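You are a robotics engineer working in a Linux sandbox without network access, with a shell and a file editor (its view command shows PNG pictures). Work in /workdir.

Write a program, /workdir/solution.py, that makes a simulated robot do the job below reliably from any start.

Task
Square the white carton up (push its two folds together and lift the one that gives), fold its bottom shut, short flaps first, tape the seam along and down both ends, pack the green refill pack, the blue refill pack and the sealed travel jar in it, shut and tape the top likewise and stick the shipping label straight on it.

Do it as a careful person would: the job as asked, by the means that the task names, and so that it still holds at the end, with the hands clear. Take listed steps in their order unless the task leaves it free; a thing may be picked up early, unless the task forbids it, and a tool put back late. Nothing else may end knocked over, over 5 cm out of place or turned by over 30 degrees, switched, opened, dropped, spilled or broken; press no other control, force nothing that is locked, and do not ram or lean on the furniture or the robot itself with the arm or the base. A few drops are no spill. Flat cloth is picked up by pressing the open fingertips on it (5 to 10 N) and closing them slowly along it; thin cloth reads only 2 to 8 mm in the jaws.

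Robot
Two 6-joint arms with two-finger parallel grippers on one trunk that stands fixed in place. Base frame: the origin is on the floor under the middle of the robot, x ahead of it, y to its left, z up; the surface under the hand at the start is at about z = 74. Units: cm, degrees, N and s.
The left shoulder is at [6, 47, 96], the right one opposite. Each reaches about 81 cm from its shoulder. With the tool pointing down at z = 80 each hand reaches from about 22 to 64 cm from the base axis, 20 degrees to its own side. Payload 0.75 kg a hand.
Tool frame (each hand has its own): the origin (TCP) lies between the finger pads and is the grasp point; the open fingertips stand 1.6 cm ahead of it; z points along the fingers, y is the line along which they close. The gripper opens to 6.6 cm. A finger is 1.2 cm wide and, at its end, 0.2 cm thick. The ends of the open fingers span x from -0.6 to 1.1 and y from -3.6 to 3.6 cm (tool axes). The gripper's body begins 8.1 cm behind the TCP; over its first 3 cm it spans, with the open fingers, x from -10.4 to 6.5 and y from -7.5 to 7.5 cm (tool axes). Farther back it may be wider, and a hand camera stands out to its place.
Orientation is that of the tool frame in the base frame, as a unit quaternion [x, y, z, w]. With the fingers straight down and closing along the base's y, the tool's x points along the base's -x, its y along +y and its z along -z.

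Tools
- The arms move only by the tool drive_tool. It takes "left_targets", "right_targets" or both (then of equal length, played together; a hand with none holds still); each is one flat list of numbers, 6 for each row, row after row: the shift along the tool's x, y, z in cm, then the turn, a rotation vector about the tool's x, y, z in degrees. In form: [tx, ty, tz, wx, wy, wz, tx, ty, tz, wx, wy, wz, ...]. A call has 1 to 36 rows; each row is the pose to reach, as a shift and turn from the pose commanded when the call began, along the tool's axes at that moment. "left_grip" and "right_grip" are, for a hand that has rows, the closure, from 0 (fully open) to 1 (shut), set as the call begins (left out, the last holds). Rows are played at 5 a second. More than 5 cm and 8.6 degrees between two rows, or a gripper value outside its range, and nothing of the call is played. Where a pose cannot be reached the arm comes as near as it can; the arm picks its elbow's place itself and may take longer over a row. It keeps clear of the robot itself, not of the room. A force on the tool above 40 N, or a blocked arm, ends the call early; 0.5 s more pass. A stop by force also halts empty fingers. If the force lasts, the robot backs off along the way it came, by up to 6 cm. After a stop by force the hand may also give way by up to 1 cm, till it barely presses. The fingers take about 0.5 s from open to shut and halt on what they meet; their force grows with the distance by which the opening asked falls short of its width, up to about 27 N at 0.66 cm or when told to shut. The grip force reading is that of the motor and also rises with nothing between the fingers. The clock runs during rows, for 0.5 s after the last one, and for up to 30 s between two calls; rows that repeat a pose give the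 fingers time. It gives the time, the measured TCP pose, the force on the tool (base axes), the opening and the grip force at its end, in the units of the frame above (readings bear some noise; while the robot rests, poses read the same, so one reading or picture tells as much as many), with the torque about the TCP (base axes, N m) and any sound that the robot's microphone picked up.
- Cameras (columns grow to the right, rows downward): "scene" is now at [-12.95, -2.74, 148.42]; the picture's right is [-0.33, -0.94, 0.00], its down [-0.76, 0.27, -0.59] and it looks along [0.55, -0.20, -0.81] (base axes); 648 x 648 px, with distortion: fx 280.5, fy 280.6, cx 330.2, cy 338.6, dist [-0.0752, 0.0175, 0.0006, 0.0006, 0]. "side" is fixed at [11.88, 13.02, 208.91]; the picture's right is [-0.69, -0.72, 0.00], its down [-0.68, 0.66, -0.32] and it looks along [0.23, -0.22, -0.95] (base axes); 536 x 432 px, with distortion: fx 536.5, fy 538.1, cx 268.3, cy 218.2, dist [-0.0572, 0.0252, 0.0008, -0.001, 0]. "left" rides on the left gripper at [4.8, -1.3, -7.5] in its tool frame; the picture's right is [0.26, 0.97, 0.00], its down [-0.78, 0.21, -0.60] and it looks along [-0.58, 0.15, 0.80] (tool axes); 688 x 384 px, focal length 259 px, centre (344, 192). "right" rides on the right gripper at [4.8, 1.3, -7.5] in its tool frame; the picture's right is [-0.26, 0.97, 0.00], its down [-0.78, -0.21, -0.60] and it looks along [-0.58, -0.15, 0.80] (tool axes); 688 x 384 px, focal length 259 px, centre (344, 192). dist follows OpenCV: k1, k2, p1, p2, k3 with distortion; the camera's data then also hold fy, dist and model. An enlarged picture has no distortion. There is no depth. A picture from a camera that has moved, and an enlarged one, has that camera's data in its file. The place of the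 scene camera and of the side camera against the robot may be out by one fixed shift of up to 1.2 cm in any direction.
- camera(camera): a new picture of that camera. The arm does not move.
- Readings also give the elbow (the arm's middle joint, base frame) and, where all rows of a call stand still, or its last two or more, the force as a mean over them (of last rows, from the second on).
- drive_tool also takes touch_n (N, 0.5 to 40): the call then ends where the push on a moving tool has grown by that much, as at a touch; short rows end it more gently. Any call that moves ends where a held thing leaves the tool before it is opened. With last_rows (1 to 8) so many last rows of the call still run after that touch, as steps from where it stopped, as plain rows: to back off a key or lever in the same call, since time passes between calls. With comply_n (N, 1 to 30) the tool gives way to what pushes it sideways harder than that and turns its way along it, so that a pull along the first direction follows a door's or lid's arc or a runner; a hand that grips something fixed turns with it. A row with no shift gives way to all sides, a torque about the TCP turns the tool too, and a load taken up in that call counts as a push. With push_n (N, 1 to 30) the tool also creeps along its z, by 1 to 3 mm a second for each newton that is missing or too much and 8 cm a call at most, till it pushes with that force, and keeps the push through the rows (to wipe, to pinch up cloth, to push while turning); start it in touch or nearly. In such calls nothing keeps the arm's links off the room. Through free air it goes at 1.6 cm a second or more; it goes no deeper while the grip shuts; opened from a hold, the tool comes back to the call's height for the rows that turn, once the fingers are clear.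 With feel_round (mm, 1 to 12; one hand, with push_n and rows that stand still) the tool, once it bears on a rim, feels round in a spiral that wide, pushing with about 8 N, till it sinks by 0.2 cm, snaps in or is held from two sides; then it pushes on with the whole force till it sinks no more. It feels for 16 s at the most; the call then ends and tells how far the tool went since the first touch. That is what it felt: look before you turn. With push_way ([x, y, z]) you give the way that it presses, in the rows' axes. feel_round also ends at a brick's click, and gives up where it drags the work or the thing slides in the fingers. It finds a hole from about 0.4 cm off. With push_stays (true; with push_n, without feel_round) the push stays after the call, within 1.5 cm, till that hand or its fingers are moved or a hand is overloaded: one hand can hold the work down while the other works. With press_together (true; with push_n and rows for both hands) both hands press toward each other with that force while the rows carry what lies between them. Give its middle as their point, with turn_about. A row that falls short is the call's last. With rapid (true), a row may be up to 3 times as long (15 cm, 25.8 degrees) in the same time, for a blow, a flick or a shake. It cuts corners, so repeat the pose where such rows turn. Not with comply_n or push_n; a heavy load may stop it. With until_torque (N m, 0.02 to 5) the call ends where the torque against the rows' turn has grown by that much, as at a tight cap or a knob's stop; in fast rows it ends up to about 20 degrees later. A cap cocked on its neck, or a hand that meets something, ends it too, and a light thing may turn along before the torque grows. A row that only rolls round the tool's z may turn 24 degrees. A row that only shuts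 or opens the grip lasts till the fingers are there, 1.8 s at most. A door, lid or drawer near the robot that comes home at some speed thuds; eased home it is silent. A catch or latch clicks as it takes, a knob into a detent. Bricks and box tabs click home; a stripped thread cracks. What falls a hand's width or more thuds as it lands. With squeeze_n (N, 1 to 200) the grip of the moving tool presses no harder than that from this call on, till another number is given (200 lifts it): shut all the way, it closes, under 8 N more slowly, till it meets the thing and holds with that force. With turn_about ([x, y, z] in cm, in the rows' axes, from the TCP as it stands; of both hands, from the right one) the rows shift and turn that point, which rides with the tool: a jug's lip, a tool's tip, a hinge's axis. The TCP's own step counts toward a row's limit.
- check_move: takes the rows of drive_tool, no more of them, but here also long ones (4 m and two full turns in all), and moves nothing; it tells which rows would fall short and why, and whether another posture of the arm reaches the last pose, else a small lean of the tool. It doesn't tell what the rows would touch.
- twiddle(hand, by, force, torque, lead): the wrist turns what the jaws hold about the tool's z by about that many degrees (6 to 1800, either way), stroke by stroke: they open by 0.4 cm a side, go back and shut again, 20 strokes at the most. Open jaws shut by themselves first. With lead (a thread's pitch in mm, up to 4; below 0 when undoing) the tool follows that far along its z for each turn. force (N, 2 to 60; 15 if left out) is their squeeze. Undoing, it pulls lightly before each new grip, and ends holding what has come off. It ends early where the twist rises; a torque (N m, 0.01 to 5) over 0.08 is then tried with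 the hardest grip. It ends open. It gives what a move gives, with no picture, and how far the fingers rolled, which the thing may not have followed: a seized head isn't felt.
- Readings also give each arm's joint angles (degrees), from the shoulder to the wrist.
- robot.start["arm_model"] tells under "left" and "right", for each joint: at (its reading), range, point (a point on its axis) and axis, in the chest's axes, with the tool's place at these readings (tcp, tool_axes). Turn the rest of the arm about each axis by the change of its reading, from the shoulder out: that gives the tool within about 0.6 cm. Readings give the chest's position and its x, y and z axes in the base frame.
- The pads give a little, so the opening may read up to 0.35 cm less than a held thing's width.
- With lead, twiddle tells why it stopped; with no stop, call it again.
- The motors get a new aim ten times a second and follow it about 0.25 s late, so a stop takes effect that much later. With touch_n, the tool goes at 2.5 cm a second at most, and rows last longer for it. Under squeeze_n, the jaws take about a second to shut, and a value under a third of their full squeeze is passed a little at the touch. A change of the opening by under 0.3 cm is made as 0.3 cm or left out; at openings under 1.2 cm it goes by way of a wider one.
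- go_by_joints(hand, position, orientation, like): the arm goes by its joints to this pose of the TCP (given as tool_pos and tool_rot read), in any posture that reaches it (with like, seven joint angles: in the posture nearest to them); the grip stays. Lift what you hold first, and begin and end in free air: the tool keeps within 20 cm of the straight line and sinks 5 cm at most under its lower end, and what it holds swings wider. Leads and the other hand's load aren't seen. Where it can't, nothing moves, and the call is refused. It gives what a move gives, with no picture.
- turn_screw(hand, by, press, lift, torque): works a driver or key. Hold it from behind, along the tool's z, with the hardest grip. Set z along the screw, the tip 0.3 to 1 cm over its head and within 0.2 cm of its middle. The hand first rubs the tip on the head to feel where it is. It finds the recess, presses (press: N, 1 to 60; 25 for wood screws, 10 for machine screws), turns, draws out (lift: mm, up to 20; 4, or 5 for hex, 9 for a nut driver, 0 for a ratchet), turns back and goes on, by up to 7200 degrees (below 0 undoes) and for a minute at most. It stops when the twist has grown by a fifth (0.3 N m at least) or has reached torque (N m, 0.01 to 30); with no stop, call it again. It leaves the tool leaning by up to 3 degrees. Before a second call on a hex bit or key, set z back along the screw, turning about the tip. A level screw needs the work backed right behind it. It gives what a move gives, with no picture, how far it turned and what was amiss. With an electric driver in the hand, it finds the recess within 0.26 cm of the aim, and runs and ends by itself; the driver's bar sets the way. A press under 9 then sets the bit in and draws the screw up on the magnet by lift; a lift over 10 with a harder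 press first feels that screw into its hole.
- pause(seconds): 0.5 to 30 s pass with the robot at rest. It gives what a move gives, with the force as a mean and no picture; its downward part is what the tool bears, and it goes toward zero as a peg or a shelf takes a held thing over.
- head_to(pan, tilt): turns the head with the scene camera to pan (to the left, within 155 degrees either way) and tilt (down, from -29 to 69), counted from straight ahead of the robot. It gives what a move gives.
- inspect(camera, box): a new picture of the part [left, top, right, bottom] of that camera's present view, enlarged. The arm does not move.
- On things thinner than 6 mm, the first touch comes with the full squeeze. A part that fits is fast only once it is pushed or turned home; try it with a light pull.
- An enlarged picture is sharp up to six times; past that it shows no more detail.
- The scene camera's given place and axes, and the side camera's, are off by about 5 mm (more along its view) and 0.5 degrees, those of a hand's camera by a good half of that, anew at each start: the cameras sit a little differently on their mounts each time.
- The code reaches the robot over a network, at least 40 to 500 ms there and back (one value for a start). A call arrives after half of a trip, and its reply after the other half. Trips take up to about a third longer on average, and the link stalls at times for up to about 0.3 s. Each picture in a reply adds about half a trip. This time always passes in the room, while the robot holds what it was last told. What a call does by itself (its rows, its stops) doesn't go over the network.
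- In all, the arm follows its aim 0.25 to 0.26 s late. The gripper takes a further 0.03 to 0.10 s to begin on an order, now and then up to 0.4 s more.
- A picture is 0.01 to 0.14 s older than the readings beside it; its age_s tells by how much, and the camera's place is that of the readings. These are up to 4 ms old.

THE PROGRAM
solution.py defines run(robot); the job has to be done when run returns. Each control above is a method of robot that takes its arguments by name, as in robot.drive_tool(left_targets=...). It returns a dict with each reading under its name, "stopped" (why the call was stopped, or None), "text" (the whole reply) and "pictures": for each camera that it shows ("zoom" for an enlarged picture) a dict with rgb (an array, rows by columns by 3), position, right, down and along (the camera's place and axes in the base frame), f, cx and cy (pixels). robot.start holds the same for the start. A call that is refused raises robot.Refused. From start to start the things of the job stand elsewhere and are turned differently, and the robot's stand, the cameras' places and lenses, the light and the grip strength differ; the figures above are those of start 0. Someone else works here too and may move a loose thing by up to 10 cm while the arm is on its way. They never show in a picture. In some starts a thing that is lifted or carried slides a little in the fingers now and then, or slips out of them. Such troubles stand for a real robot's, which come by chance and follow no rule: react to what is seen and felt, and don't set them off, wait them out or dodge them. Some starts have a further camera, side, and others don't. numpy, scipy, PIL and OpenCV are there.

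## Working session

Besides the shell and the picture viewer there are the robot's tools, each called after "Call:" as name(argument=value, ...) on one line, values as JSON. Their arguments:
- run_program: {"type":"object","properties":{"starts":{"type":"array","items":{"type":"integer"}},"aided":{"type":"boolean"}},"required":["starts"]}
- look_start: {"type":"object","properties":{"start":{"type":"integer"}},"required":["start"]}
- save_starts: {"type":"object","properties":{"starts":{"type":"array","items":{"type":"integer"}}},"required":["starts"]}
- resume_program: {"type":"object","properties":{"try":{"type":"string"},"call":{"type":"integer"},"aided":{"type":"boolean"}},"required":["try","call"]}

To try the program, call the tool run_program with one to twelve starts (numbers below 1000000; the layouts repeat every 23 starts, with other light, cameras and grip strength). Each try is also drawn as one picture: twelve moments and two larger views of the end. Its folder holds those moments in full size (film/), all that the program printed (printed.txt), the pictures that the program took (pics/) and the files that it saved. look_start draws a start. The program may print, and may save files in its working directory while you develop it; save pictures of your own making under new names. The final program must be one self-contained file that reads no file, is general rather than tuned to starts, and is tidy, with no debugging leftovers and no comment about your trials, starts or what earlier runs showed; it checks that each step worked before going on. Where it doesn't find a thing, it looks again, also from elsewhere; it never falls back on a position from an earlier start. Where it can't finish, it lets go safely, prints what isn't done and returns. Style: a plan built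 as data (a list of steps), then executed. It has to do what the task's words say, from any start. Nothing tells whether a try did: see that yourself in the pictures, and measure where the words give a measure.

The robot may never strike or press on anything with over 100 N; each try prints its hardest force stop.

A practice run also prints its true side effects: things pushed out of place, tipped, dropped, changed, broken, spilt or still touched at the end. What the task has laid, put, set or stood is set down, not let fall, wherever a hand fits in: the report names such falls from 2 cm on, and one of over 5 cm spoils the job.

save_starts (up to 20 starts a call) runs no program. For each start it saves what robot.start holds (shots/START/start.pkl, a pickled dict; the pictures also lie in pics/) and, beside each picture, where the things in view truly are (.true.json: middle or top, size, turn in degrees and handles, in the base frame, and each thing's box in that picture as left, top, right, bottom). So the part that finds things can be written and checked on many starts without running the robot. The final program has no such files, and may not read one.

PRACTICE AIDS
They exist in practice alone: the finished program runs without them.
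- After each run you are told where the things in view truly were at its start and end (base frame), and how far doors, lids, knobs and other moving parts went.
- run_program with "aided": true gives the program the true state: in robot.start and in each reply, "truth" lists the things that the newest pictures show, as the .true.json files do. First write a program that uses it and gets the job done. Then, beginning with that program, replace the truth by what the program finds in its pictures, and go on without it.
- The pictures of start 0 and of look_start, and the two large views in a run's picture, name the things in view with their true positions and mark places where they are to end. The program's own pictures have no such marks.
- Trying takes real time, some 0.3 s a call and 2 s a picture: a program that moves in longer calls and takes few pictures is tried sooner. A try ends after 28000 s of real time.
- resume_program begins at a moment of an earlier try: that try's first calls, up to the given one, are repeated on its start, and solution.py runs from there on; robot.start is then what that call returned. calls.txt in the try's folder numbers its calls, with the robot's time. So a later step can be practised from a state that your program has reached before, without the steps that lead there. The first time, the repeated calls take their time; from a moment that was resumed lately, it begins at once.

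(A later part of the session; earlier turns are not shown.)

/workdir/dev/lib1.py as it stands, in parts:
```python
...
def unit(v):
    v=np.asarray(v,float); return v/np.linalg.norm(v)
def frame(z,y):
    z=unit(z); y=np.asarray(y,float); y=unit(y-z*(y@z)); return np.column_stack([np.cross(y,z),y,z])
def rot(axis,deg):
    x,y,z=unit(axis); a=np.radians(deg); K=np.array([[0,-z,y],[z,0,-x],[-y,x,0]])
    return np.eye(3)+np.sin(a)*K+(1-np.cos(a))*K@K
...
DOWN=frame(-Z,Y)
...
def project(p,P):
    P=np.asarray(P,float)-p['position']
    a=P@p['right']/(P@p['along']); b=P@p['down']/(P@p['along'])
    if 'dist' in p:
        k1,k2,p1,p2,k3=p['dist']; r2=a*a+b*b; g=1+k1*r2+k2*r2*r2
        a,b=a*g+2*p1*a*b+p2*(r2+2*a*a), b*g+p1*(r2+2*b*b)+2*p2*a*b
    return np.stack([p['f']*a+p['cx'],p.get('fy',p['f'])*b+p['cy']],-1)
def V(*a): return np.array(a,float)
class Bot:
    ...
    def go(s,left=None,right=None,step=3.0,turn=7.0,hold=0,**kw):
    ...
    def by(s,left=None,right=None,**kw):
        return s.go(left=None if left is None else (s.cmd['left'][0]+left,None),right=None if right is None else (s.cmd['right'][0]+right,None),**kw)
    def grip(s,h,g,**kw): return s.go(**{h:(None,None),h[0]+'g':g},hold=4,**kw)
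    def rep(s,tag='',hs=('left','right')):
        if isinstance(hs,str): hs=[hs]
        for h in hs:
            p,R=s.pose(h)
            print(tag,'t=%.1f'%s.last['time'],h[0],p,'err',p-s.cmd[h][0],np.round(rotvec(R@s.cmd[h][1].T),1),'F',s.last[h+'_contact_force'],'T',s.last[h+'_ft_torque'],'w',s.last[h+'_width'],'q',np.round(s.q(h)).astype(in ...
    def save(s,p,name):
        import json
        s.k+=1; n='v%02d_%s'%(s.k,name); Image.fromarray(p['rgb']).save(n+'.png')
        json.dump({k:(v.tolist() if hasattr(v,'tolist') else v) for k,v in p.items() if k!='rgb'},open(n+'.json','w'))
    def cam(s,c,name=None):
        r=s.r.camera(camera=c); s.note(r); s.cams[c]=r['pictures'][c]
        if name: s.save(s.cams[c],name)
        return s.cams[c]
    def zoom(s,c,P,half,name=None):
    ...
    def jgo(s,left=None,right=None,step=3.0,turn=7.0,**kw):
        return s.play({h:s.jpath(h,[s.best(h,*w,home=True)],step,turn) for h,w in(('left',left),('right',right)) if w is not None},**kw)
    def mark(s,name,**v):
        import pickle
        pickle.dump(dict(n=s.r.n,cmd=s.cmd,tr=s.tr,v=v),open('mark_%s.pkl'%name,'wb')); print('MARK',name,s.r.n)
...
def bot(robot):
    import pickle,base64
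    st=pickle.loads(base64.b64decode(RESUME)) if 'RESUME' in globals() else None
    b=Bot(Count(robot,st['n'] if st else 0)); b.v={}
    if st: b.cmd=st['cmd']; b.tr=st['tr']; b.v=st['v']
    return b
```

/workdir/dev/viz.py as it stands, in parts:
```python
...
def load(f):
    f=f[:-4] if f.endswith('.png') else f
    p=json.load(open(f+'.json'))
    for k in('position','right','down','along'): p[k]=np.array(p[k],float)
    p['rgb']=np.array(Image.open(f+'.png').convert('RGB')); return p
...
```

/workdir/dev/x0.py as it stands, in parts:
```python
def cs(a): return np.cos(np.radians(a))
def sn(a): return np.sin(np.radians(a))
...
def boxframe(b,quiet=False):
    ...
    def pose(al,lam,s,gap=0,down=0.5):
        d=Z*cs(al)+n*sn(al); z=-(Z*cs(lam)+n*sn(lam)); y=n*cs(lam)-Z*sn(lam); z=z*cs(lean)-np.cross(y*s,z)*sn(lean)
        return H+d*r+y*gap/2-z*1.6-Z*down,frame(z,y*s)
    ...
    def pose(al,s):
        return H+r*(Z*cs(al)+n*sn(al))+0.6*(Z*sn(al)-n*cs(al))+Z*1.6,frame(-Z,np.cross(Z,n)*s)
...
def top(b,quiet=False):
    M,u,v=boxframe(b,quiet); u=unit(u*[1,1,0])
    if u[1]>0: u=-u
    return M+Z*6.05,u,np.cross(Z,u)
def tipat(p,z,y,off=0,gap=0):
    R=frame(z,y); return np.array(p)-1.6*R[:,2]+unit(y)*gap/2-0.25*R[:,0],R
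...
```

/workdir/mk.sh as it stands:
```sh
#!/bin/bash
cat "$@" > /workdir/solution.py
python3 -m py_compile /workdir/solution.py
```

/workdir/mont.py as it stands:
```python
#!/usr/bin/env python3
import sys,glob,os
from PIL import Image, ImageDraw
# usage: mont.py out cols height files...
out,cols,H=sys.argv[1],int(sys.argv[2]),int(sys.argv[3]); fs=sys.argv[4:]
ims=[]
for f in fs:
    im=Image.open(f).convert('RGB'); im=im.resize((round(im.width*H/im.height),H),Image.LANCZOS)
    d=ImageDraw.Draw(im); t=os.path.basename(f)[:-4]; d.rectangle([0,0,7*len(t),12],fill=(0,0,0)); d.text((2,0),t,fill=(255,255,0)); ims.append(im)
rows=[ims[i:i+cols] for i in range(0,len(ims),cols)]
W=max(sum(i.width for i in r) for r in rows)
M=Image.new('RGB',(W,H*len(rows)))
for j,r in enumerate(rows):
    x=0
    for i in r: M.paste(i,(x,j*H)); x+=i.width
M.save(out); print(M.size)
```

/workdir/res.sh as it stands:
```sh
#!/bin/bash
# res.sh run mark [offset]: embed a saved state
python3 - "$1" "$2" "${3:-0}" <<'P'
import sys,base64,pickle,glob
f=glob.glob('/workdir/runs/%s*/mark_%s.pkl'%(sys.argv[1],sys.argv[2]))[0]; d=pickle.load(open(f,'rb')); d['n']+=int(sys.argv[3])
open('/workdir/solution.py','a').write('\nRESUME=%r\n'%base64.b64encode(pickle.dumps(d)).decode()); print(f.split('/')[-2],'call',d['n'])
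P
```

Call:
resume_program(try="036_start16", call=185, aided=true)

```text
start 16: the program crashed; ended at 298 s after 89 calls; force stops 0; side effects: order box back bottom is still touched; order box right bottom is still touched; picture: runs/045_start16/film.png
truly, at the start (base frame, cm): white carton middle [40.5, -11.3, 74.2], turned -81.0 degrees; refill pack middle [32.1, 13.5, 76.0], turned -77.0 degrees; white carton inside top [35.1, -12.2, 81.8], turned -81.0 degrees; refill pack middle [44.0, 13.0, 76.0], turned -51.0 degrees; sealed travel jar middle [36.9, 30.3, 79.1], turned 163.0 degrees; shipping label middle [58.4, 15.1, 81.5], turned -108.0 degrees; white carton left bottom flap middle [30.6, -9.3, 74.8], turned to 0.0 degrees (shut 90.0, open 0.0); white carton front bottom flap middle [30.7, -12.8, 74.2], turned to 0.0 degrees (shut 90.0, open 0.0); white carton left wall middle [40.0, -7.8, 74.8], turned to 2.0 degrees (shut 90.0, open 0.0); white carton back bottom flap middle [33.0, -27.6, 75.1], turned to 0.0 degrees (shut 90.0, open 0.0); white carton back wall middle [42.8, -26.1, 75.1], turned to 178.0 degrees (shut 90.0, open 0.0); white carton left top flap middle [49.3, -6.4, 74.8], turned to 0.0 degrees (shut 90.0, open 0.0); white carton front top flap middle [50.3, -9.8, 74.2], turned to 0.0 degrees (shut 90.0, open 0.0); white carton back top flap middle [52.6, -24.6, 75.1], turned to 0.0 degrees (shut 90.0, open 0.0)
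truly, at the end (base frame, cm): white carton middle [24.6, -24.8, 87.6], turned -84.0 degrees; refill pack middle [46.2, 30.3, 76.0], turned -90.0 degrees; white carton inside top [32.3, -23.9, 92.9], turned -84.0 degrees; refill pack middle [54.0, 30.2, 76.0], turned -90.0 degrees; sealed travel jar middle [38.9, 35.2, 79.1], turned 164.0 degrees; shipping label middle [58.4, 15.1, 81.5], turned -108.0 degrees; white carton back bottom flap middle [39.8, -21.8, 97.2], turned to 0.8 degrees (shut 90.0, open 0.0); white carton right bottom flap middle [32.8, -30.9, 94.5], turned to 68.7 degrees (shut 90.0, open 0.0); white carton left bottom flap middle [31.4, -13.5, 96.7], turned to 20.4 degrees (shut 90.0, open 0.0); white carton back wall middle [39.7, -21.8, 87.3], turned to 85.1 degrees (shut 90.0, open 0.0); white carton right wall middle [33.4, -34.4, 87.5], turned to 94.9 degrees (shut 90.0, open 0.0); white carton left wall middle [30.9, -12.2, 87.5], turned to 94.9 degrees (shut 90.0, open 0.0); white carton front bottom flap middle [24.3, -24.8, 97.5], turned to -7.3 degrees (shut 90.0, open 0.0); white carton back top flap middle [38.3, -22.0, 77.6], turned to 17.2 degrees (shut 90.0, open 0.0); white carton right top flap middle [33.1, -34.4, 78.0], turned to 0.8 degrees (shut 90.0, open 0.0); white carton left top flap middle [30.7, -12.2, 78.0], turned to 0.2 degrees (shut 90.0, open 0.0)
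truly, parts that move: white carton left bottom flap turns from 90 (shut) to 0 (open) degrees: 0 at the start, -1 to 45.5 on the way, 20.4 at the end; white carton front bottom flap turns from 90 (shut) to 0 (open) degrees: 0 at the start, -7.3 to 0.5 on the way, -7.3 at the end; white carton left wall turns from 90 (shut) to 0 (open) degrees: 2 at the start, 2 to 94.9 on the way, 94.9 at the end; white carton back bottom flap turns from 90 (shut) to 0 (open) degrees: 0 at the start, -1.5 to 3.8 on the way, 0.8 at the end; white carton back wall turns from 90 (shut) to 0 (open) degrees: 178 at the start, 85.1 to 178 on the way, 85.1 at the end; white carton left top flap turns from 90 (shut) to 0 (open) degrees: 0 at the start, 0 to 0.3 on the way, 0.2 at the end; white carton front top flap turns from 90 (shut) to 0 (open) degrees: 0 at the start, -1.4 to 7.7 on the way, 0.5 at the end; white carton back top flap turns from 90 (shut) to 0 (open) degrees: 0 at the start, -0.7 to 17.2 on the way, 17.2 at the end
{'bbf': 4, 'btf': 0, 'bw': 93, 'fbf': -1, 'lbf': 21, 'ltf': 0, 'lw': 87, 'rbf': 107, 'rtf': 0, 'rw': 87}
45 t=280.8 l [27.68 -9.23 92.25] err [-0.09  0.23 -0.89] [ 1.1  0.2 -0.2] F [-1.4, 2.7, 1.1] T [-0.07, -0.07, 0.11] w 0.0 q [ 60  30  87  60  31 -79]
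45 t=280.8 r [ 41.04 -29.95  95.38] err [ 0.6  -0.4   0.86] [-0.  -0.6 -0.7] F [3.8, 0.8, 24.1] T [-0.49, 3.7, -0.34] w 4.93 q [ 38  -6 129 -47  34 -17]
    box [ 29.95 -22.85  89.05] u [ 0.14 -0.99  0.02] yaw -82 v [ 0.22  0.01 -0.98] {'bbf': 4, 'btf': 0, 'bw': 93, 'fbf': -1, 'lbf': 21, 'ltf': 0, 'lw': 87, 'rbf': 94, 'rtf': 0, 'rw': 87}
    box [ 27.55 -23.5   87.4 ] u [-0.04 -1.   -0.  ] yaw -92 v [ 0.04 -0.   -1.  ] {'bbf': 2, 'btf': -1, 'bw': 92, 'fbf': -1, 'lbf': 21, 'ltf': 0, 'lw': 88, 'rbf': 94, 'rtf': 1, 'rw': 88}
far t=286.6 l [27.68 -9.25 92.2 ] err [-0.09  0.21 -0.94] [ 1.2  0.3 -0.3] F [-2.3, 1.9, 1.2] T [-0.1, -0.04, 0.08] w 0.0 q [ 60  30  87  60  31 -79]
far t=286.6 r [ 34.41 -29.67  94.99] err [-0.19 -0.12 -0.32] [-0.4  0.1  0.3] F [-6.3, -4.6, -0.7] T [0.06, -0.24, 0.04] w 3.95 q [ 35  -6 119  -7  59 -52]
    box [ 31.95 -21.75  87.5 ] u [ 0.1 -1.   0. ] yaw -84 v [-0.02 -0.   -1.  ] {'bbf': 2, 'btf': 15, 'bw': 90, 'fbf': -1, 'ftf': 0, 'lbf': 21, 'ltf': 0, 'lw': 90, 'rbf': 71, 'rw': 90}
press t=292.5 l [27.8  -9.17 92.13] err [ 0.03  0.29 -1.01] [ 1.2  0.1 -0.2] F [-1.1, 1.3, 0.6] T [-0.04, -0.05, 0.02] w 0.0 q [ 60  30  87  60  31 -79]
press t=292.5 r [ 39.72 -25.95  96.73] err [ 1.22 -0.2   2.48] [ 1.6 -3.9  0.2] F [3.1, -1.4, 32.3] T [-0.57, 0.19, 0.27] w 0.34 q [ 32   7  99  -1  70 -58]
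MARK far 269
    box [ 32.15 -23.3   87.45] u [ 0.11 -0.99 -0.  ] yaw -84 v [-0.02 -0.   -1.  ] {'bbf': 1, 'btf': 17, 'bw': 85, 'fbf': -7, 'lbf': 20, 'ltf': 0, 'lw': 95, 'rbf': 69, 'rtf': 1, 'rw': 95}
Traceback (most recent call last):
  File "solution.py", line 342, in run
    b.go(left=[N(-14,6,-10),N(-10,5)],lg=1); boxframe(b)
    ~~~~^^^^^^^^^^^^^^^^^^^^^^^^^^^^^^^^^^^
  File "solution.py", line 99, in go
    return s.play(paths,**kw)
           ~~~~~~^^^^^^^^^^^^
  File "solution.py", line 68, in play
    if not c: raise RuntimeError(('unreachable',h,i,p))
              ^^^^^^^^^^^^^^^^^^^^^^^^^^^^^^^^^^^^^^^^^
RuntimeError: ('unreachable', 'left', 12, array([ 22.5 , -19.03, 100.08]))
```

```bash
cd /workdir; d=$(ls -d runs/* | tail -1); head -17 $d/printed.txt | cut -c1-250; python3 mont.py tmp/m.png 4 400 $d/v0*.png
```

```text
    box [ 34.1 -12.2  87.6] u [ 0.16 -0.99 -0.  ] yaw -81 v [-0. -0. -1.] {'bbf': -1, 'btf': 0, 'bw': 99, 'fbf': 0, 'lbf': 0, 'ltf': 0, 'lw': 81, 'rbf': 0, 'rw': 81}
left bottom flap -1 32
TEXT ['the right wrist leant on something, up to 8 N']
TEXT ['the right wrist leant on something, up to 8 N']
    box [ 34.55 -12.95  87.75] u [-0.1  -0.99  0.01] yaw -96 v [-0.   -0.01 -1.  ] {'bbf': 1, 'btf': 0, 'bw': 95, 'fbf': -2, 'ftf': 8, 'lbf': 46, 'ltf': 0, 'lw': 85, 'rbf': 0, 'rtf': 0, 'rw': 85}
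    box [ 34.15 -15.4   87.6 ] u [-0.06 -1.   -0.  ] yaw -93 v [-0. -0. -1.] {'bbf': 1, 'btf': 2, 'bw': 97, 'fbf': -3, 'ftf': 0, 'lbf': 42, 'ltf': 0, 'lw': 83, 'rbf': 0, 'rw': 83}
p2 t=237.9 r [33.84 -8.17 95.63] err [-0.2   1.49  2.82] [ 4.6 -2.4  0.4] F [-6.9, -4.9, 21.7] T [0.68, -0.04, 0.08] w 3.56 q [ 56  10 102  -5  41  79]
right bottom flap 1 19
    box [ 33.95 -17.65  87.6 ] u [-0.05 -1.    0.  ] yaw -93 v [-0. -0. -1.] {'bbf': -1, 'btf': 2, 'bw': 94, 'fbf': -1, 'ftf': -1, 'lbf': 18, 'ltf': 0, 'lw': 86, 'rbf': 48, 'rw': 86}
    box [ 34.45 -17.25  87.6 ] u [-0.08 -1.    0.  ] yaw -95 v [-0. -0. -1.] {'bbf': -2, 'btf': 2, 'bw': 93, 'fbf': -2, 'ftf': 0, 'lbf': 18, 'lw': 87, 'rbf': 110, 'rtf': 0, 'rw': 87}
p2 t=253.1 r [ 34.03 -21.51  92.15] err [-0.03 -0.06 -0.66] [-1.3  0.8  0.2] F [7.5, 9.2, 2.6] T [-0.33, 0.05, -0.07] w 3.3 q [ 52  18  97 -19  81  64]
MARK short 225
    box [ 34.1  -18.05  87.6 ] u [-0.08 -1.    0.  ] yaw -95 v [-0. -0. -1.] {'bbf': -2, 'btf': 1, 'bw': 93, 'fbf': -2, 'ftf': 0, 'lbf': 18, 'lw': 87, 'rbf': 57, 'rtf': 0, 'rw': 87}
    box [ 34.5  -22.75  87.6 ] u [-0. -1. -0.] yaw -90 v [-0. -0. -1.] {'bbf': -1, 'btf': 1, 'bw': 92, 'fbf': -1, 'ftf': 0, 'lbf': 21, 'ltf': 0, 'lw': 88, 'rbf': 57, 'rw': 88}
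sweep t=265.2 l [27.76 -9.29 92.66] err [-0.01  0.17 -0.48] [ 0.6 -0.1 -0.2] F [1.7, -0.9, 4.3] T [0.14, 0.07, -0.28] w 4.93 q [ 60  30  87  60  31 -79]
sweep t=265.2 r [ 33.7  -23.34 103.71] err [-0.04  0.09 -1.1 ] [-1.1  1.3  0.1] F [1.3, 3.3, -2.8] T [0.16, -0.07, 0.04] w 3.25 q [ 50   9  86 -19  99  57]
    box [ 34.5  -22.75  87.6 ] u [-0. -1. -0.] yaw -90 v [-0. -0. -1.] {'bbf': -1, 'btf': 1, 'bw': 92, 'fbf': -1, 'ftf': 0, 'lbf': 21, 'ltf': 0, 'lw': 88, 'rbf': 57, 'rw': 88}
(1600, 800)
```

View /workdir/tmp/m.png

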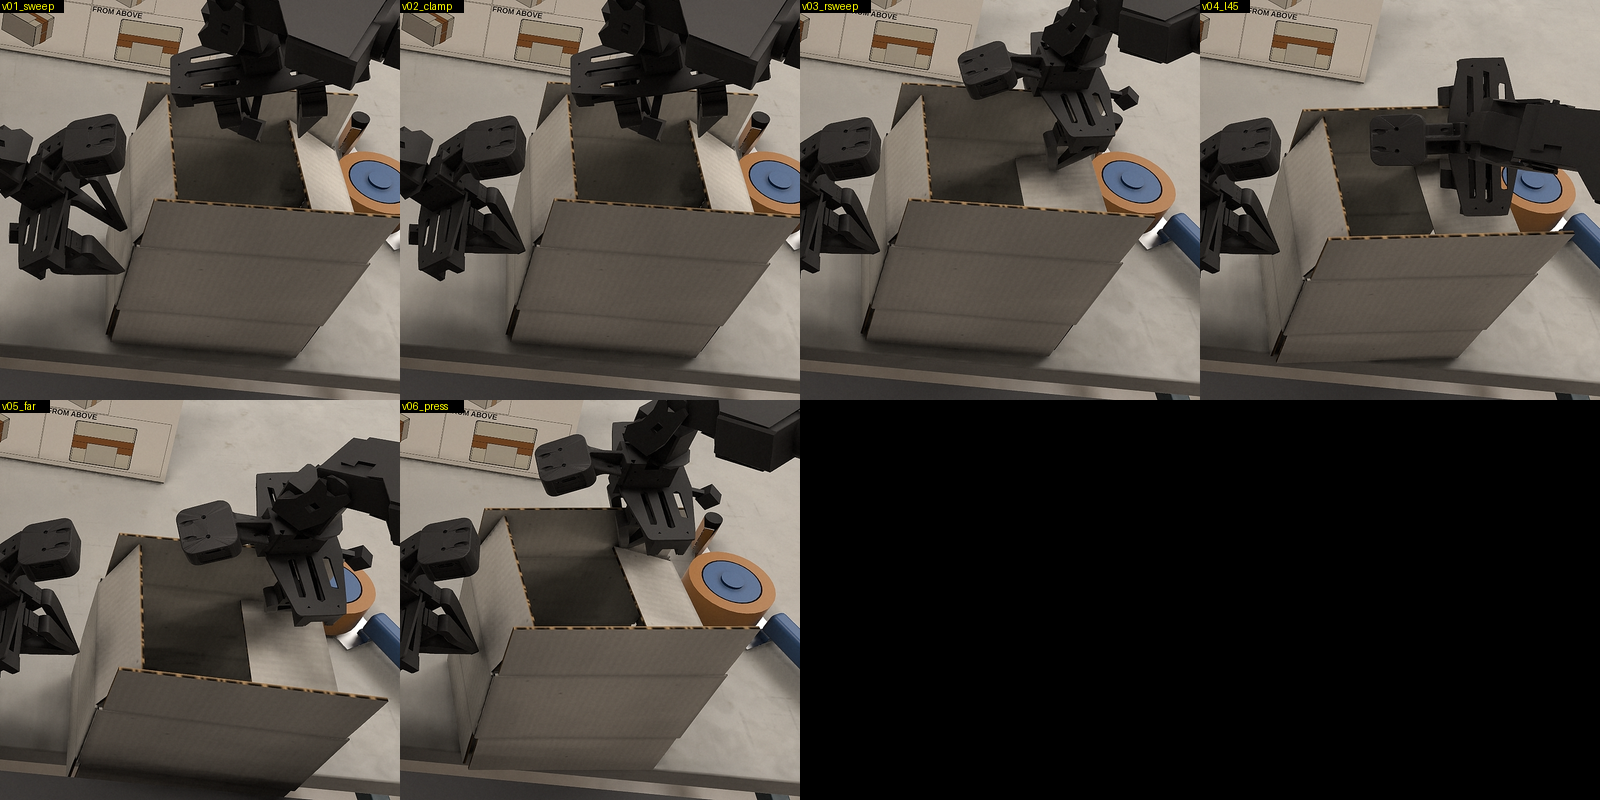

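```bash
cd /workdir; cat > dev/e28.py <<'E'
def run(robot):
    import pickle
    b=bot(robot); c=b.cam('scene'); P=V(30,-14,108); d=unit(P-c['position'])
    out=[]
    z=unit(np.cross(Z,d)); up=np.cross(d,z)
    if up[2]<0: up=-up
    for k,(y,g) in enumerate(((up,0),(d,0),(-up,1))):
        R=frame(z,y); b.jgo(right=(P+z*5,R),rg=g); b.by(right=[0,0,0],hold=3)
        zz=b.zoom('scene',P-z*4,17); out.append((zz,b.pose('right')))
    pickle.dump(out,open('views.pkl','wb'))
E
./mk.sh dev/lib1.py dev/gun0.py dev/x0.py dev/e28.py
```

```text
(no output)
```

Call:
run_program(starts=[16])

```text
start 16: the program ran to its end; ended at 16 s after 10 calls; force stops 0; side effects: none; picture: runs/046_start16/film.png
truly, at the start (base frame, cm): white carton middle [40.5, -11.3, 74.2], turned -81.0 degrees; refill pack middle [32.1, 13.5, 76.0], turned -77.0 degrees; white carton inside top [35.1, -12.2, 81.8], turned -81.0 degrees; refill pack middle [44.0, 13.0, 76.0], turned -51.0 degrees; sealed travel jar middle [36.9, 30.3, 79.1], turned 163.0 degrees; shipping label middle [58.4, 15.1, 81.5], turned -108.0 degrees; white carton left bottom flap middle [30.6, -9.3, 74.8], turned to 0.0 degrees (shut 90.0, open 0.0); white carton front bottom flap middle [30.7, -12.8, 74.2], turned to 0.0 degrees (shut 90.0, open 0.0); white carton left wall middle [40.0, -7.8, 74.8], turned to 2.0 degrees (shut 90.0, open 0.0); white carton back bottom flap middle [33.0, -27.6, 75.1], turned to 0.0 degrees (shut 90.0, open 0.0); white carton back wall middle [42.8, -26.1, 75.1], turned to 178.0 degrees (shut 90.0, open 0.0); white carton left top flap middle [49.3, -6.4, 74.8], turned to 0.0 degrees (shut 90.0, open 0.0); white carton front top flap middle [50.3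, -9.8, 74.2], turned to 0.0 degrees (shut 90.0, open 0.0); white carton back top flap middle [52.6, -24.6, 75.1], turned to 0.0 degrees (shut 90.0, open 0.0)
truly, at the end (base frame, cm): white carton middle [40.5, -11.3, 74.2], turned -81.0 degrees; refill pack middle [32.1, 13.5, 76.0], turned -77.0 degrees; white carton inside top [35.1, -12.2, 81.8], turned -81.0 degrees; refill pack middle [44.0, 13.0, 76.0], turned -51.0 degrees; sealed travel jar middle [36.9, 30.3, 79.1], turned 163.0 degrees; shipping label middle [58.4, 15.1, 81.5], turned -108.0 degrees; white carton left bottom flap middle [30.6, -9.3, 74.8], turned to 0.0 degrees (shut 90.0, open 0.0); white carton front bottom flap middle [30.7, -12.8, 74.2], turned to 0.0 degrees (shut 90.0, open 0.0); white carton left wall middle [40.0, -7.8, 74.8], turned to 2.0 degrees (shut 90.0, open 0.0); white carton back bottom flap middle [33.0, -27.6, 75.1], turned to 0.0 degrees (shut 90.0, open 0.0); white carton left top flap middle [49.3, -6.4, 74.8], turned to 0.0 degrees (shut 90.0, open 0.0); white carton front top flap middle [50.3, -9.8, 74.2], turned to 0.0 degrees (shut 90.0, open 0.0); white carton back wall middle [42.8, -26.1, 75.1], turned to 178.0 degrees (shut 90.0, open 0.0); white carton back top flap middle [52.6, -24.6, 75.1], turned to 0.0 degrees (shut 90.0, open 0.0)
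truly, parts that move: white carton left bottom flap turns from 90 (shut) to 0 (open) degrees: 0 at the start, 0 to 0 on the way, 0 at the end; white carton front bottom flap turns from 90 (shut) to 0 (open) degrees: 0 at the start, 0 to 0 on the way, 0 at the end; white carton left wall turns from 90 (shut) to 0 (open) degrees: 2 at the start, 2 to 2 on the way, 2 at the end; white carton back bottom flap turns from 90 (shut) to 0 (open) degrees: 0 at the start, 0 to 0 on the way, 0 at the end; white carton back wall turns from 90 (shut) to 0 (open) degrees: 178 at the start, 178 to 178 on the way, 178 at the end; white carton left top flap turns from 90 (shut) to 0 (open) degrees: 0 at the start, 0 to 0 on the way, 0 at the end; white carton front top flap turns from 90 (shut) to 0 (open) degrees: 0 at the start, 0 to 0 on the way, 0 at the end; white carton back top flap turns from 90 (shut) to 0 (open) degrees: 0 at the start, 0 to 0 on the way, 0 at the end
```

```bash
cd /workdir; cat > tmp/g.py <<'E'
exec(open('dev/lib1.py').read())
import pickle,glob
out=pickle.load(open(sorted(glob.glob('runs/*/views.pkl'))[-1],'rb')); ims=[]
for k,(p,(t,R)) in enumerate(out):
    ax=0 if k==1 else 1; S=24
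    zz,aa=np.meshgrid(np.arange(-24,4,1/S),np.arange(12,-12,-1/S))
    uv=project(p,t+zz[...,None]*R[:,2]+aa[...,None]*R[:,ax]).astype(np.float32)
    im=cv2.remap(p['rgb'],uv[...,0],uv[...,1],cv2.INTER_LINEAR); im=(255*(im/255)**0.55).astype(np.uint8)
    for z in range(-24,4,2): cv2.line(im,((z+24)*S,0),((z+24)*S,24*S),(255,255,0),1); cv2.putText(im,str(z),((z+24)*S+2,12),0,0.4,(255,0,0),1)
    for a in range(-12,12,2): cv2.line(im,(0,(12-a)*S),(28*S,(12-a)*S),(255,255,0),1); cv2.putText(im,'xy'[ax]+str(a),(2,(12-a)*S-2),0,0.4,(255,0,0),1)
    ims.append(im); print(R.T@(p['position']-t))
Image.fromarray(np.hstack(ims)).save('tmp/m.png')
E
python3 tmp/g.py
```

```text
[60.84 -0.17 -4.92]
[  0.44 -60.9   -5.55]
[-60.9   -0.35  -5.73]
```

View /workdir/tmp/m.png

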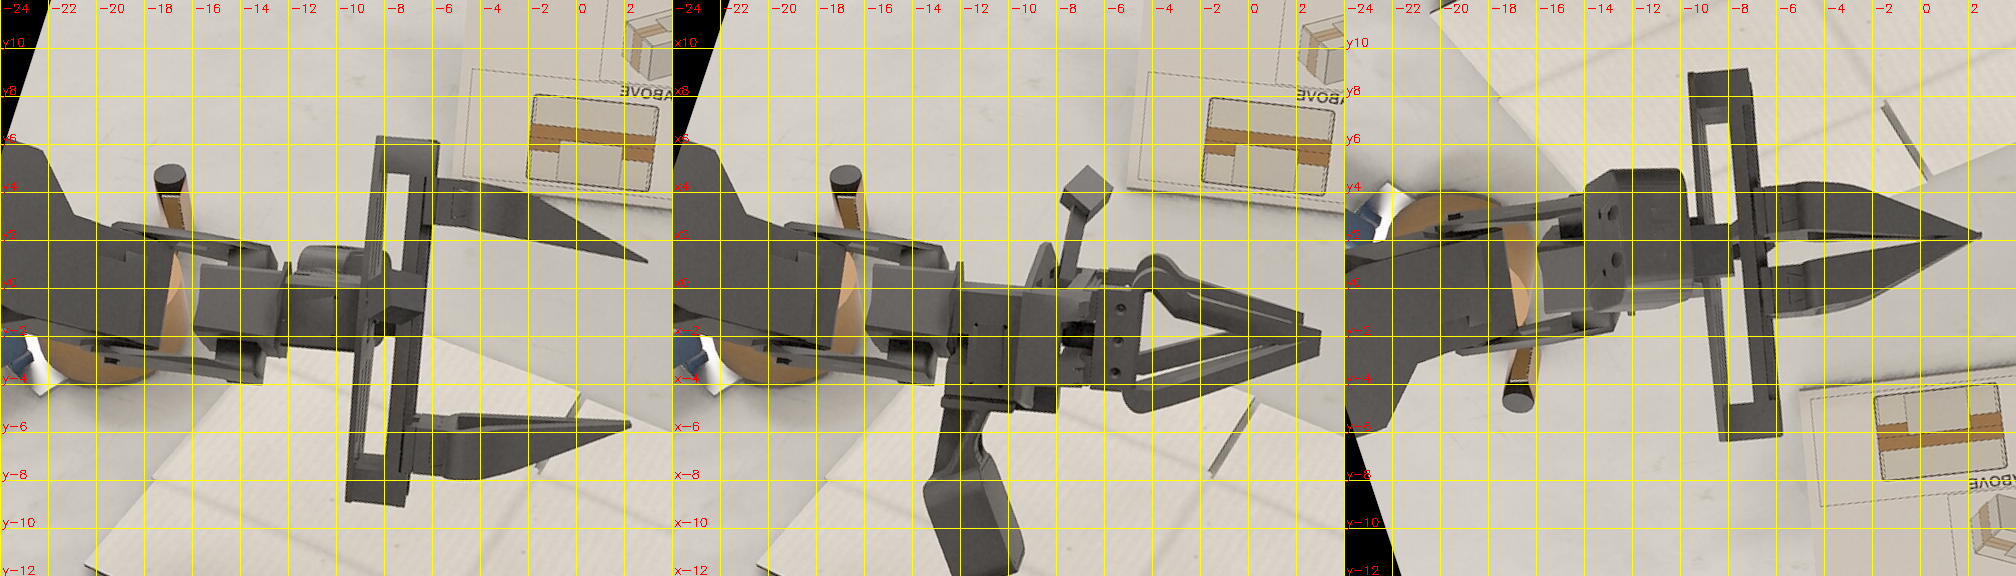

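```bash
cd /workdir; cat > dev/e29.py <<'E'
def run(robot):
    b=bot(robot); b.cam('scene')
    O,u,w=top(b); u1=rot(Z,-100)@X; w1=np.cross(Z,u1); O1=V(34,-15,O[2])
    Hb=np.array(b.T['front bottom flap']['pivot'])
    P=lambda H,u,d:(H+u*2+Z*d,frame(-Z,-np.cross(Z,u)))
    b.jgo(right=P(Hb,u,13),left=(V(33,10,104),DOWN),rg=0.2); b.go(right=P(Hb,u,4),step=2); b.grip('right',1,squeeze_n=200)
    b.go(right=P(O1-w1*7.33,u1,4.5),step=1,turn=3,hold=2); b.by(right=-Z*0.8)
    O,u,w=top(b); O=np.array(b.T['front bottom flap']['pivot'])+w*7.33
    def look(n): b.zoom('scene',O,20,n); return boxframe(b)
    B=lambda a,c,d:O+u*a+w*c+Z*d
    def E(e,a,c,d,g=0,lam=0,el=38):
        R=rot(u,-e*lam*np.sign(np.cross(u,w)[2])*-1)@frame(-e*u*cs(el)-Z*sn(el),-e*w)
        y=-e*R[:,1]
        return B(e*a,c,d)+e*y*g/2-1.6*R[:,2],R
    print(E(1,0,0,0,6,40)[1],E(-1,0,0,0)[1])
    arc=lambda al,r=4.5:(10.83-r*sn(al),-0.45+r*cs(al))
    b.jgo(left=E(-1,15,-5.3,6,4),lg=0.4)
    b.go(left=[E(-1,arc(al)[0],-5.3,arc(al)[1],4) for al in(0,25,50)],step=1); boxframe(b)
    b.go(left=[E(-1,arc(al)[0],-5.3,arc(al)[1],4) for al in(70,90)]+[E(-1,6.5,-5.3,-1.8,4)],step=1,hold=1); look('sweep'); b.rep('sweep')
    b.grip('left',1,squeeze_n=200); b.rep('clamp','left')
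    b.grip('right',0.2); b.by(right=Z*9); O,u,w=top(b); b.mark('clamp')
    b.jgo(right=E(1,17,4,10,6.6),rg=0); b.go(right=E(1,15,4,5,6.6))
    b.go(right=[E(1,arc(al)[0],4,arc(al)[1],6.6) for al in(0,25,50,70,90)]+[E(1,6.5,4,-1.5,6.6)],step=1); look('rsweep'); b.rep('rs','right')
    b.go(right=[E(1,6.5,4,-1.2,6.6,40),E(1,6.5,0,-1,6.6,40)],step=1,turn=5); look('l40'); b.rep('45')
    b.go(right=[E(1,6.5,-2,-0.5,6.6,35),E(1,6.5,-3,0.5,6.6,5)],step=1,turn=5); boxframe(b)
    b.go(right=E(1,5,4,0.5,0,0),rg=1,step=2); b.go(right=E(1,5,4,-1.2,0,0),hold=1); look('far'); b.rep('far')
    b.mark('far',O=O,u=u)
    b.grip('left',0.4); b.go(left=[E(-1,9,-5.3,1,4),E(-1,17,-5.3,6,4)],step=2); boxframe(b)
    zz=rot(Z,-25)@w*cs(38)-Z*sn(38)
    N=lambda c,d,a=-1:tipat(B(a,c,d),zz,rot(Z,-25)@-u)
    b.go(left=[N(-14,6,-10),N(-10,5)],lg=1); boxframe(b)
    b.go(left=[N(-7.33+5*sn(al),5*cs(al)) for al in(0,25,50,70)]+[N(-1,1),N(1.5,0.3),N(1.5,-1.2)],step=1,hold=1); look('near'); b.rep('near')
    b.by(right=Z*10); look('held'); b.mark('held',O=O,u=u)
E
python3 - <<'E'
exec(open('dev/lib1.py').read()); exec(open('dev/x0.py').read())
u=-Y; w=X
for e in(1,-1):
    R=rot(u,e*40)@frame(-e*u*cs(38)-Z*sn(38),-e*w); print(e,R,-e*R[:,1])
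E
./mk.sh dev/lib1.py dev/gun0.py dev/x0.py dev/e29.py; ./res.sh 036 stand
```

```text
1 [[ 0.51 -0.77  0.4 ]
 [-0.62  0.    0.79]
 [-0.6  -0.64 -0.47]] [ 0.77 -0.    0.64]
-1 [[-0.51  0.77 -0.4 ]
 [ 0.62  0.   -0.79]
 [-0.6  -0.64 -0.47]] [ 0.77  0.   -0.64]
036_start16 call 185
```

Call:
resume_program(try="036_start16", call=185, aided=true)

```text
start 16: the program crashed; ended at 246 s after 35 calls; force stops 1, the hardest at 54 N; side effects: order box is still touched; order box left is still touched; picture: runs/047_start16/film.png
truly, at the start (base frame, cm): white carton middle [40.5, -11.3, 74.2], turned -81.0 degrees; refill pack middle [32.1, 13.5, 76.0], turned -77.0 degrees; white carton inside top [35.1, -12.2, 81.8], turned -81.0 degrees; refill pack middle [44.0, 13.0, 76.0], turned -51.0 degrees; sealed travel jar middle [36.9, 30.3, 79.1], turned 163.0 degrees; shipping label middle [58.4, 15.1, 81.5], turned -108.0 degrees; white carton left bottom flap middle [30.6, -9.3, 74.8], turned to 0.0 degrees (shut 90.0, open 0.0); white carton front bottom flap middle [30.7, -12.8, 74.2], turned to 0.0 degrees (shut 90.0, open 0.0); white carton left wall middle [40.0, -7.8, 74.8], turned to 2.0 degrees (shut 90.0, open 0.0); white carton back bottom flap middle [33.0, -27.6, 75.1], turned to 0.0 degrees (shut 90.0, open 0.0); white carton back wall middle [42.8, -26.1, 75.1], turned to 178.0 degrees (shut 90.0, open 0.0); white carton left top flap middle [49.3, -6.4, 74.8], turned to 0.0 degrees (shut 90.0, open 0.0); white carton front top flap middle [50.3, -9.8, 74.2], turned to 0.0 degrees (shut 90.0, open 0.0); white carton back top flap middle [52.6, -24.6, 75.1], turned to 0.0 degrees (shut 90.0, open 0.0)
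truly, at the end (base frame, cm): white carton middle [29.4, -13.3, 87.6], turned -94.0 degrees; refill pack middle [46.2, 30.3, 76.0], turned -90.0 degrees; white carton inside top [36.7, -13.7, 93.6], turned -94.0 degrees; refill pack middle [54.0, 30.2, 76.0], turned -90.0 degrees; sealed travel jar middle [38.9, 35.2, 79.1], turned 164.0 degrees; shipping label middle [58.4, 15.1, 81.5], turned -108.0 degrees; white carton left bottom flap middle [29.9, -9.8, 97.1], turned to -3.9 degrees (shut 90.0, open 0.0); white carton left wall middle [30.3, -9.8, 87.6], turned to 2.0 degrees (shut 90.0, open 0.0); white carton right bottom flap middle [27.9, -31.7, 97.1], turned to -0.0 degrees (shut 90.0, open 0.0); white carton back bottom flap middle [28.8, -28.3, 97.5], turned to -0.6 degrees (shut 90.0, open 0.0); white carton front bottom flap middle [28.7, -13.3, 97.5], turned to -1.4 degrees (shut 90.0, open 0.0); white carton right wall middle [28.5, -31.8, 87.6], turned to 2.0 degrees (shut 90.0, open 0.0); white carton back wall middle [29.4, -28.3, 87.7], turned to 178.0 degrees (shut 90.0, open 0.0); white carton left top flap middle [31.1, -9.9, 78.2], turned to -2.7 degrees (shut 90.0, open 0.0); white carton front top flap middle [30.3, -13.3, 77.8], turned to 3.1 degrees (shut 90.0, open 0.0); white carton right top flap middle [29.2, -31.8, 78.1], turned to -0.1 degrees (shut 90.0, open 0.0)
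truly, parts that move: white carton left bottom flap turns from 90 (shut) to 0 (open) degrees: 0 at the start, -16 to 3.6 on the way, -3.9 at the end; white carton front bottom flap turns from 90 (shut) to 0 (open) degrees: 0 at the start, -1.8 to 2 on the way, -1.4 at the end; white carton left wall turns from 90 (shut) to 0 (open) degrees: 2 at the start, 2 to 80.9 on the way, 2 at the end; white carton back bottom flap turns from 90 (shut) to 0 (open) degrees: 0 at the start, -1.1 to 0 on the way, -0.6 at the end; white carton back wall turns from 90 (shut) to 0 (open) degrees: 178 at the start, 99.1 to 178 on the way, 178 at the end; white carton left top flap turns from 90 (shut) to 0 (open) degrees: 0 at the start, -4.1 to 0 on the way, -2.7 at the end; white carton front top flap turns from 90 (shut) to 0 (open) degrees: 0 at the start, 0 to 4.7 on the way, 3.1 at the end; white carton back top flap turns from 90 (shut) to 0 (open) degrees: 0 at the start, 0 to 0.6 on the way, 0.1 at the end
': 0, 'rw': 80}
[[ 0.45 -0.76  0.46]
 [-0.66  0.07  0.75]
 [-0.6  -0.64 -0.47]] [[ 0.06  1.   -0.07]
 [ 0.61 -0.09 -0.78]
 [-0.79  0.   -0.62]]
    box [ 33.5  -19.15  88.15] u [-0.11 -0.99 -0.  ] yaw -96 v [ 0.11 -0.01 -0.99] {'bbf': -1, 'btf': 1, 'bw': 132, 'fbf': 0, 'ftf': 4, 'lbf': 4, 'ltf': -1, 'lw': 48, 'rbf': 0, 'rw': 48}
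    box [ 31.85 -20.25  88.05] u [-0.1  -0.99 -0.  ] yaw -96 v [ 0.13 -0.01 -0.99] {'bbf': -1, 'btf': 1, 'bw': 145, 'fbf': 2, 'ftf': 5, 'lbf': 0, 'ltf': -2, 'lw': 35, 'rbf': 0, 'rw': 35}
sweep t=231.8 l [29.53 -4.95 92.64] err [ 1.5   0.62 -0.15] [ 0.2 -0.2  1.6] F [4.8, 0.8, 5.3] T [0.07, 0.02, -0.21] w 4.06 q [ 56  25  96  67  31 -89]
sweep t=231.8 r [ 26.27 -15.68  97.24] err [-0.16  0.02 -0.11] [-0.5  0.2  0.2] F [-0.1, 1.0, 8.4] T [0.01, -0.12, 0.02] w 0.25 q [ 57   5 101   0  75 -23]
clamp t=234.6 l [28.8  -5.21 92.47] err [ 0.77  0.36 -0.32] [ 0.3 -0.6  0.6] F [2.8, 0.1, 5.3] T [0.32, -0.13, -0.11] w 0.84 q [ 57  25  96  67  31 -90]
    box [ 28.7  -21.45  87.55] u [-0.03 -1.   -0.  ] yaw -92 v [ 0.1  -0.   -0.99] {'bbf': -1, 'btf': 0, 'bw': 178, 'fbf': -1, 'ftf': 4, 'lbf': -4, 'ltf': -3, 'lw': 2, 'rbf': 0, 'rw': 2}
MARK clamp 213
TEXT ['stopped in row 10 (right hand): the force on the tool passed its limit at 54 N (the readings are from after the stop); the commanded pose is now the measured one']
    box [ 29.4  -20.8   87.65] u [-0.06 -1.    0.  ] yaw -93 v [ 0.07 -0.   -1.  ] {'bbf': -1, 'bw': 178, 'fbf': -1, 'ftf': 3, 'lbf': -4, 'ltf': -3, 'lw': 2, 'rbf': 0, 'rtf': 0, 'rw': 2}
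rs t=245.1 r [ 36.71 -33.36  98.4 ] err [0. 0. 0.] [0. 0. 0.] F [4.5, 0.3, -0.7] T [0.01, -0.12, -0.31] w 6.55 q [  -4   -4  126   56   70 -115]
Traceback (most recent call last):
  File "solution.py", line 331, in run
    b.go(right=[E(1,6.5,4,-1.2,6.6,40),E(1,6.5,0,-1,6.6,40)],step=1,turn=5); look('l40'); b.rep('45')
    ~~~~^^^^^^^^^^^^^^^^^^^^^^^^^^^^^^^^^^^^^^^^^^^^^^^^^^^^^^^^^^^^^^^^^^^
  File "solution.py", line 99, in go
    return s.play(paths,**kw)
           ~~~~~~^^^^^^^^^^^^
  File "solution.py", line 70, in play
    if margin(q)<0: raise RuntimeError(('limit',h,i,q))
                    ^^^^^^^^^^^^^^^^^^^^^^^^^^^^^^^^^^^
RuntimeError: ('limit', 'right', 7, array([   6.06,  -12.07,  148.95,   93.28,   46.75, -176.09]))
```

```bash
cd /workdir; d=$(ls -d runs/* | tail -1); head -19 $d/printed.txt | cut -c1-250; python3 mont.py tmp/m.png 3 400 $d/v0*.png
```

```text
    box [ 34.1 -12.2  87.6] u [ 0.16 -0.99 -0.  ] yaw -81 v [-0. -0. -1.] {'bbf': -1, 'btf': 0, 'bw': 99, 'fbf': 0, 'lbf': 0, 'ltf': 0, 'lw': 81, 'rbf': 0, 'rw': 81}
    box [ 35.55 -15.35  88.55] u [-0.09 -1.    0.  ] yaw -95 v [ 0.14 -0.01 -0.99] {'bbf': -1, 'bw': 100, 'fbf': 2, 'ftf': 1, 'lbf': 0, 'ltf': 0, 'lw': 80, 'rbf': 0, 'rtf': 0, 'rw': 80}
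[[ 0.45 -0.76  0.46]
 [-0.66  0.07  0.75]
 [-0.6  -0.64 -0.47]] [[ 0.06  1.   -0.07]
 [ 0.61 -0.09 -0.78]
 [-0.79  0.   -0.62]]
    box [ 33.5  -19.15  88.15] u [-0.11 -0.99 -0.  ] yaw -96 v [ 0.11 -0.01 -0.99] {'bbf': -1, 'btf': 1, 'bw': 132, 'fbf': 0, 'ftf': 4, 'lbf': 4, 'ltf': -1, 'lw': 48, 'rbf': 0, 'rw': 48}
    box [ 31.85 -20.25  88.05] u [-0.1  -0.99 -0.  ] yaw -96 v [ 0.13 -0.01 -0.99] {'bbf': -1, 'btf': 1, 'bw': 145, 'fbf': 2, 'ftf': 5, 'lbf': 0, 'ltf': -2, 'lw': 35, 'rbf': 0, 'rw': 35}
sweep t=231.8 l [29.53 -4.95 92.64] err [ 1.5   0.62 -0.15] [ 0.2 -0.2  1.6] F [4.8, 0.8, 5.3] T [0.07, 0.02, -0.21] w 4.06 q [ 56  25  96  67  31 -89]
sweep t=231.8 r [ 26.27 -15.68  97.24] err [-0.16  0.02 -0.11] [-0.5  0.2  0.2] F [-0.1, 1.0, 8.4] T [0.01, -0.12, 0.02] w 0.25 q [ 57   5 101   0  75 -23]
clamp t=234.6 l [28.8  -5.21 92.47] err [ 0.77  0.36 -0.32] [ 0.3 -0.6  0.6] F [2.8, 0.1, 5.3] T [0.32, -0.13, -0.11] w 0.84 q [ 57  25  96  67  31 -90]
    box [ 28.7  -21.45  87.55] u [-0.03 -1.   -0.  ] yaw -92 v [ 0.1  -0.   -0.99] {'bbf': -1, 'btf': 0, 'bw': 178, 'fbf': -1, 'ftf': 4, 'lbf': -4, 'ltf': -3, 'lw': 2, 'rbf': 0, 'rw': 2}
MARK clamp 213
TEXT ['stopped in row 10 (right hand): the force on the tool passed its limit at 54 N (the readings are from after the stop); the commanded pose is now the measured one']
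    box [ 29.4  -20.8   87.65] u [-0.06 -1.    0.  ] yaw -93 v [ 0.07 -0.   -1.  ] {'bbf': -1, 'bw': 178, 'fbf': -1, 'ftf': 3, 'lbf': -4, 'ltf': -3, 'lw': 2, 'rbf': 0, 'rtf': 0, 'rw': 2}
rs t=245.1 r [ 36.71 -33.36  98.4 ] err [0. 0. 0.] [0. 0. 0.] F [4.5, 0.3, -0.7] T [0.01, -0.12, -0.31] w 6.55 q [  -4   -4  126   56   70 -115]
Traceback (most recent call last):
(800, 400)
```

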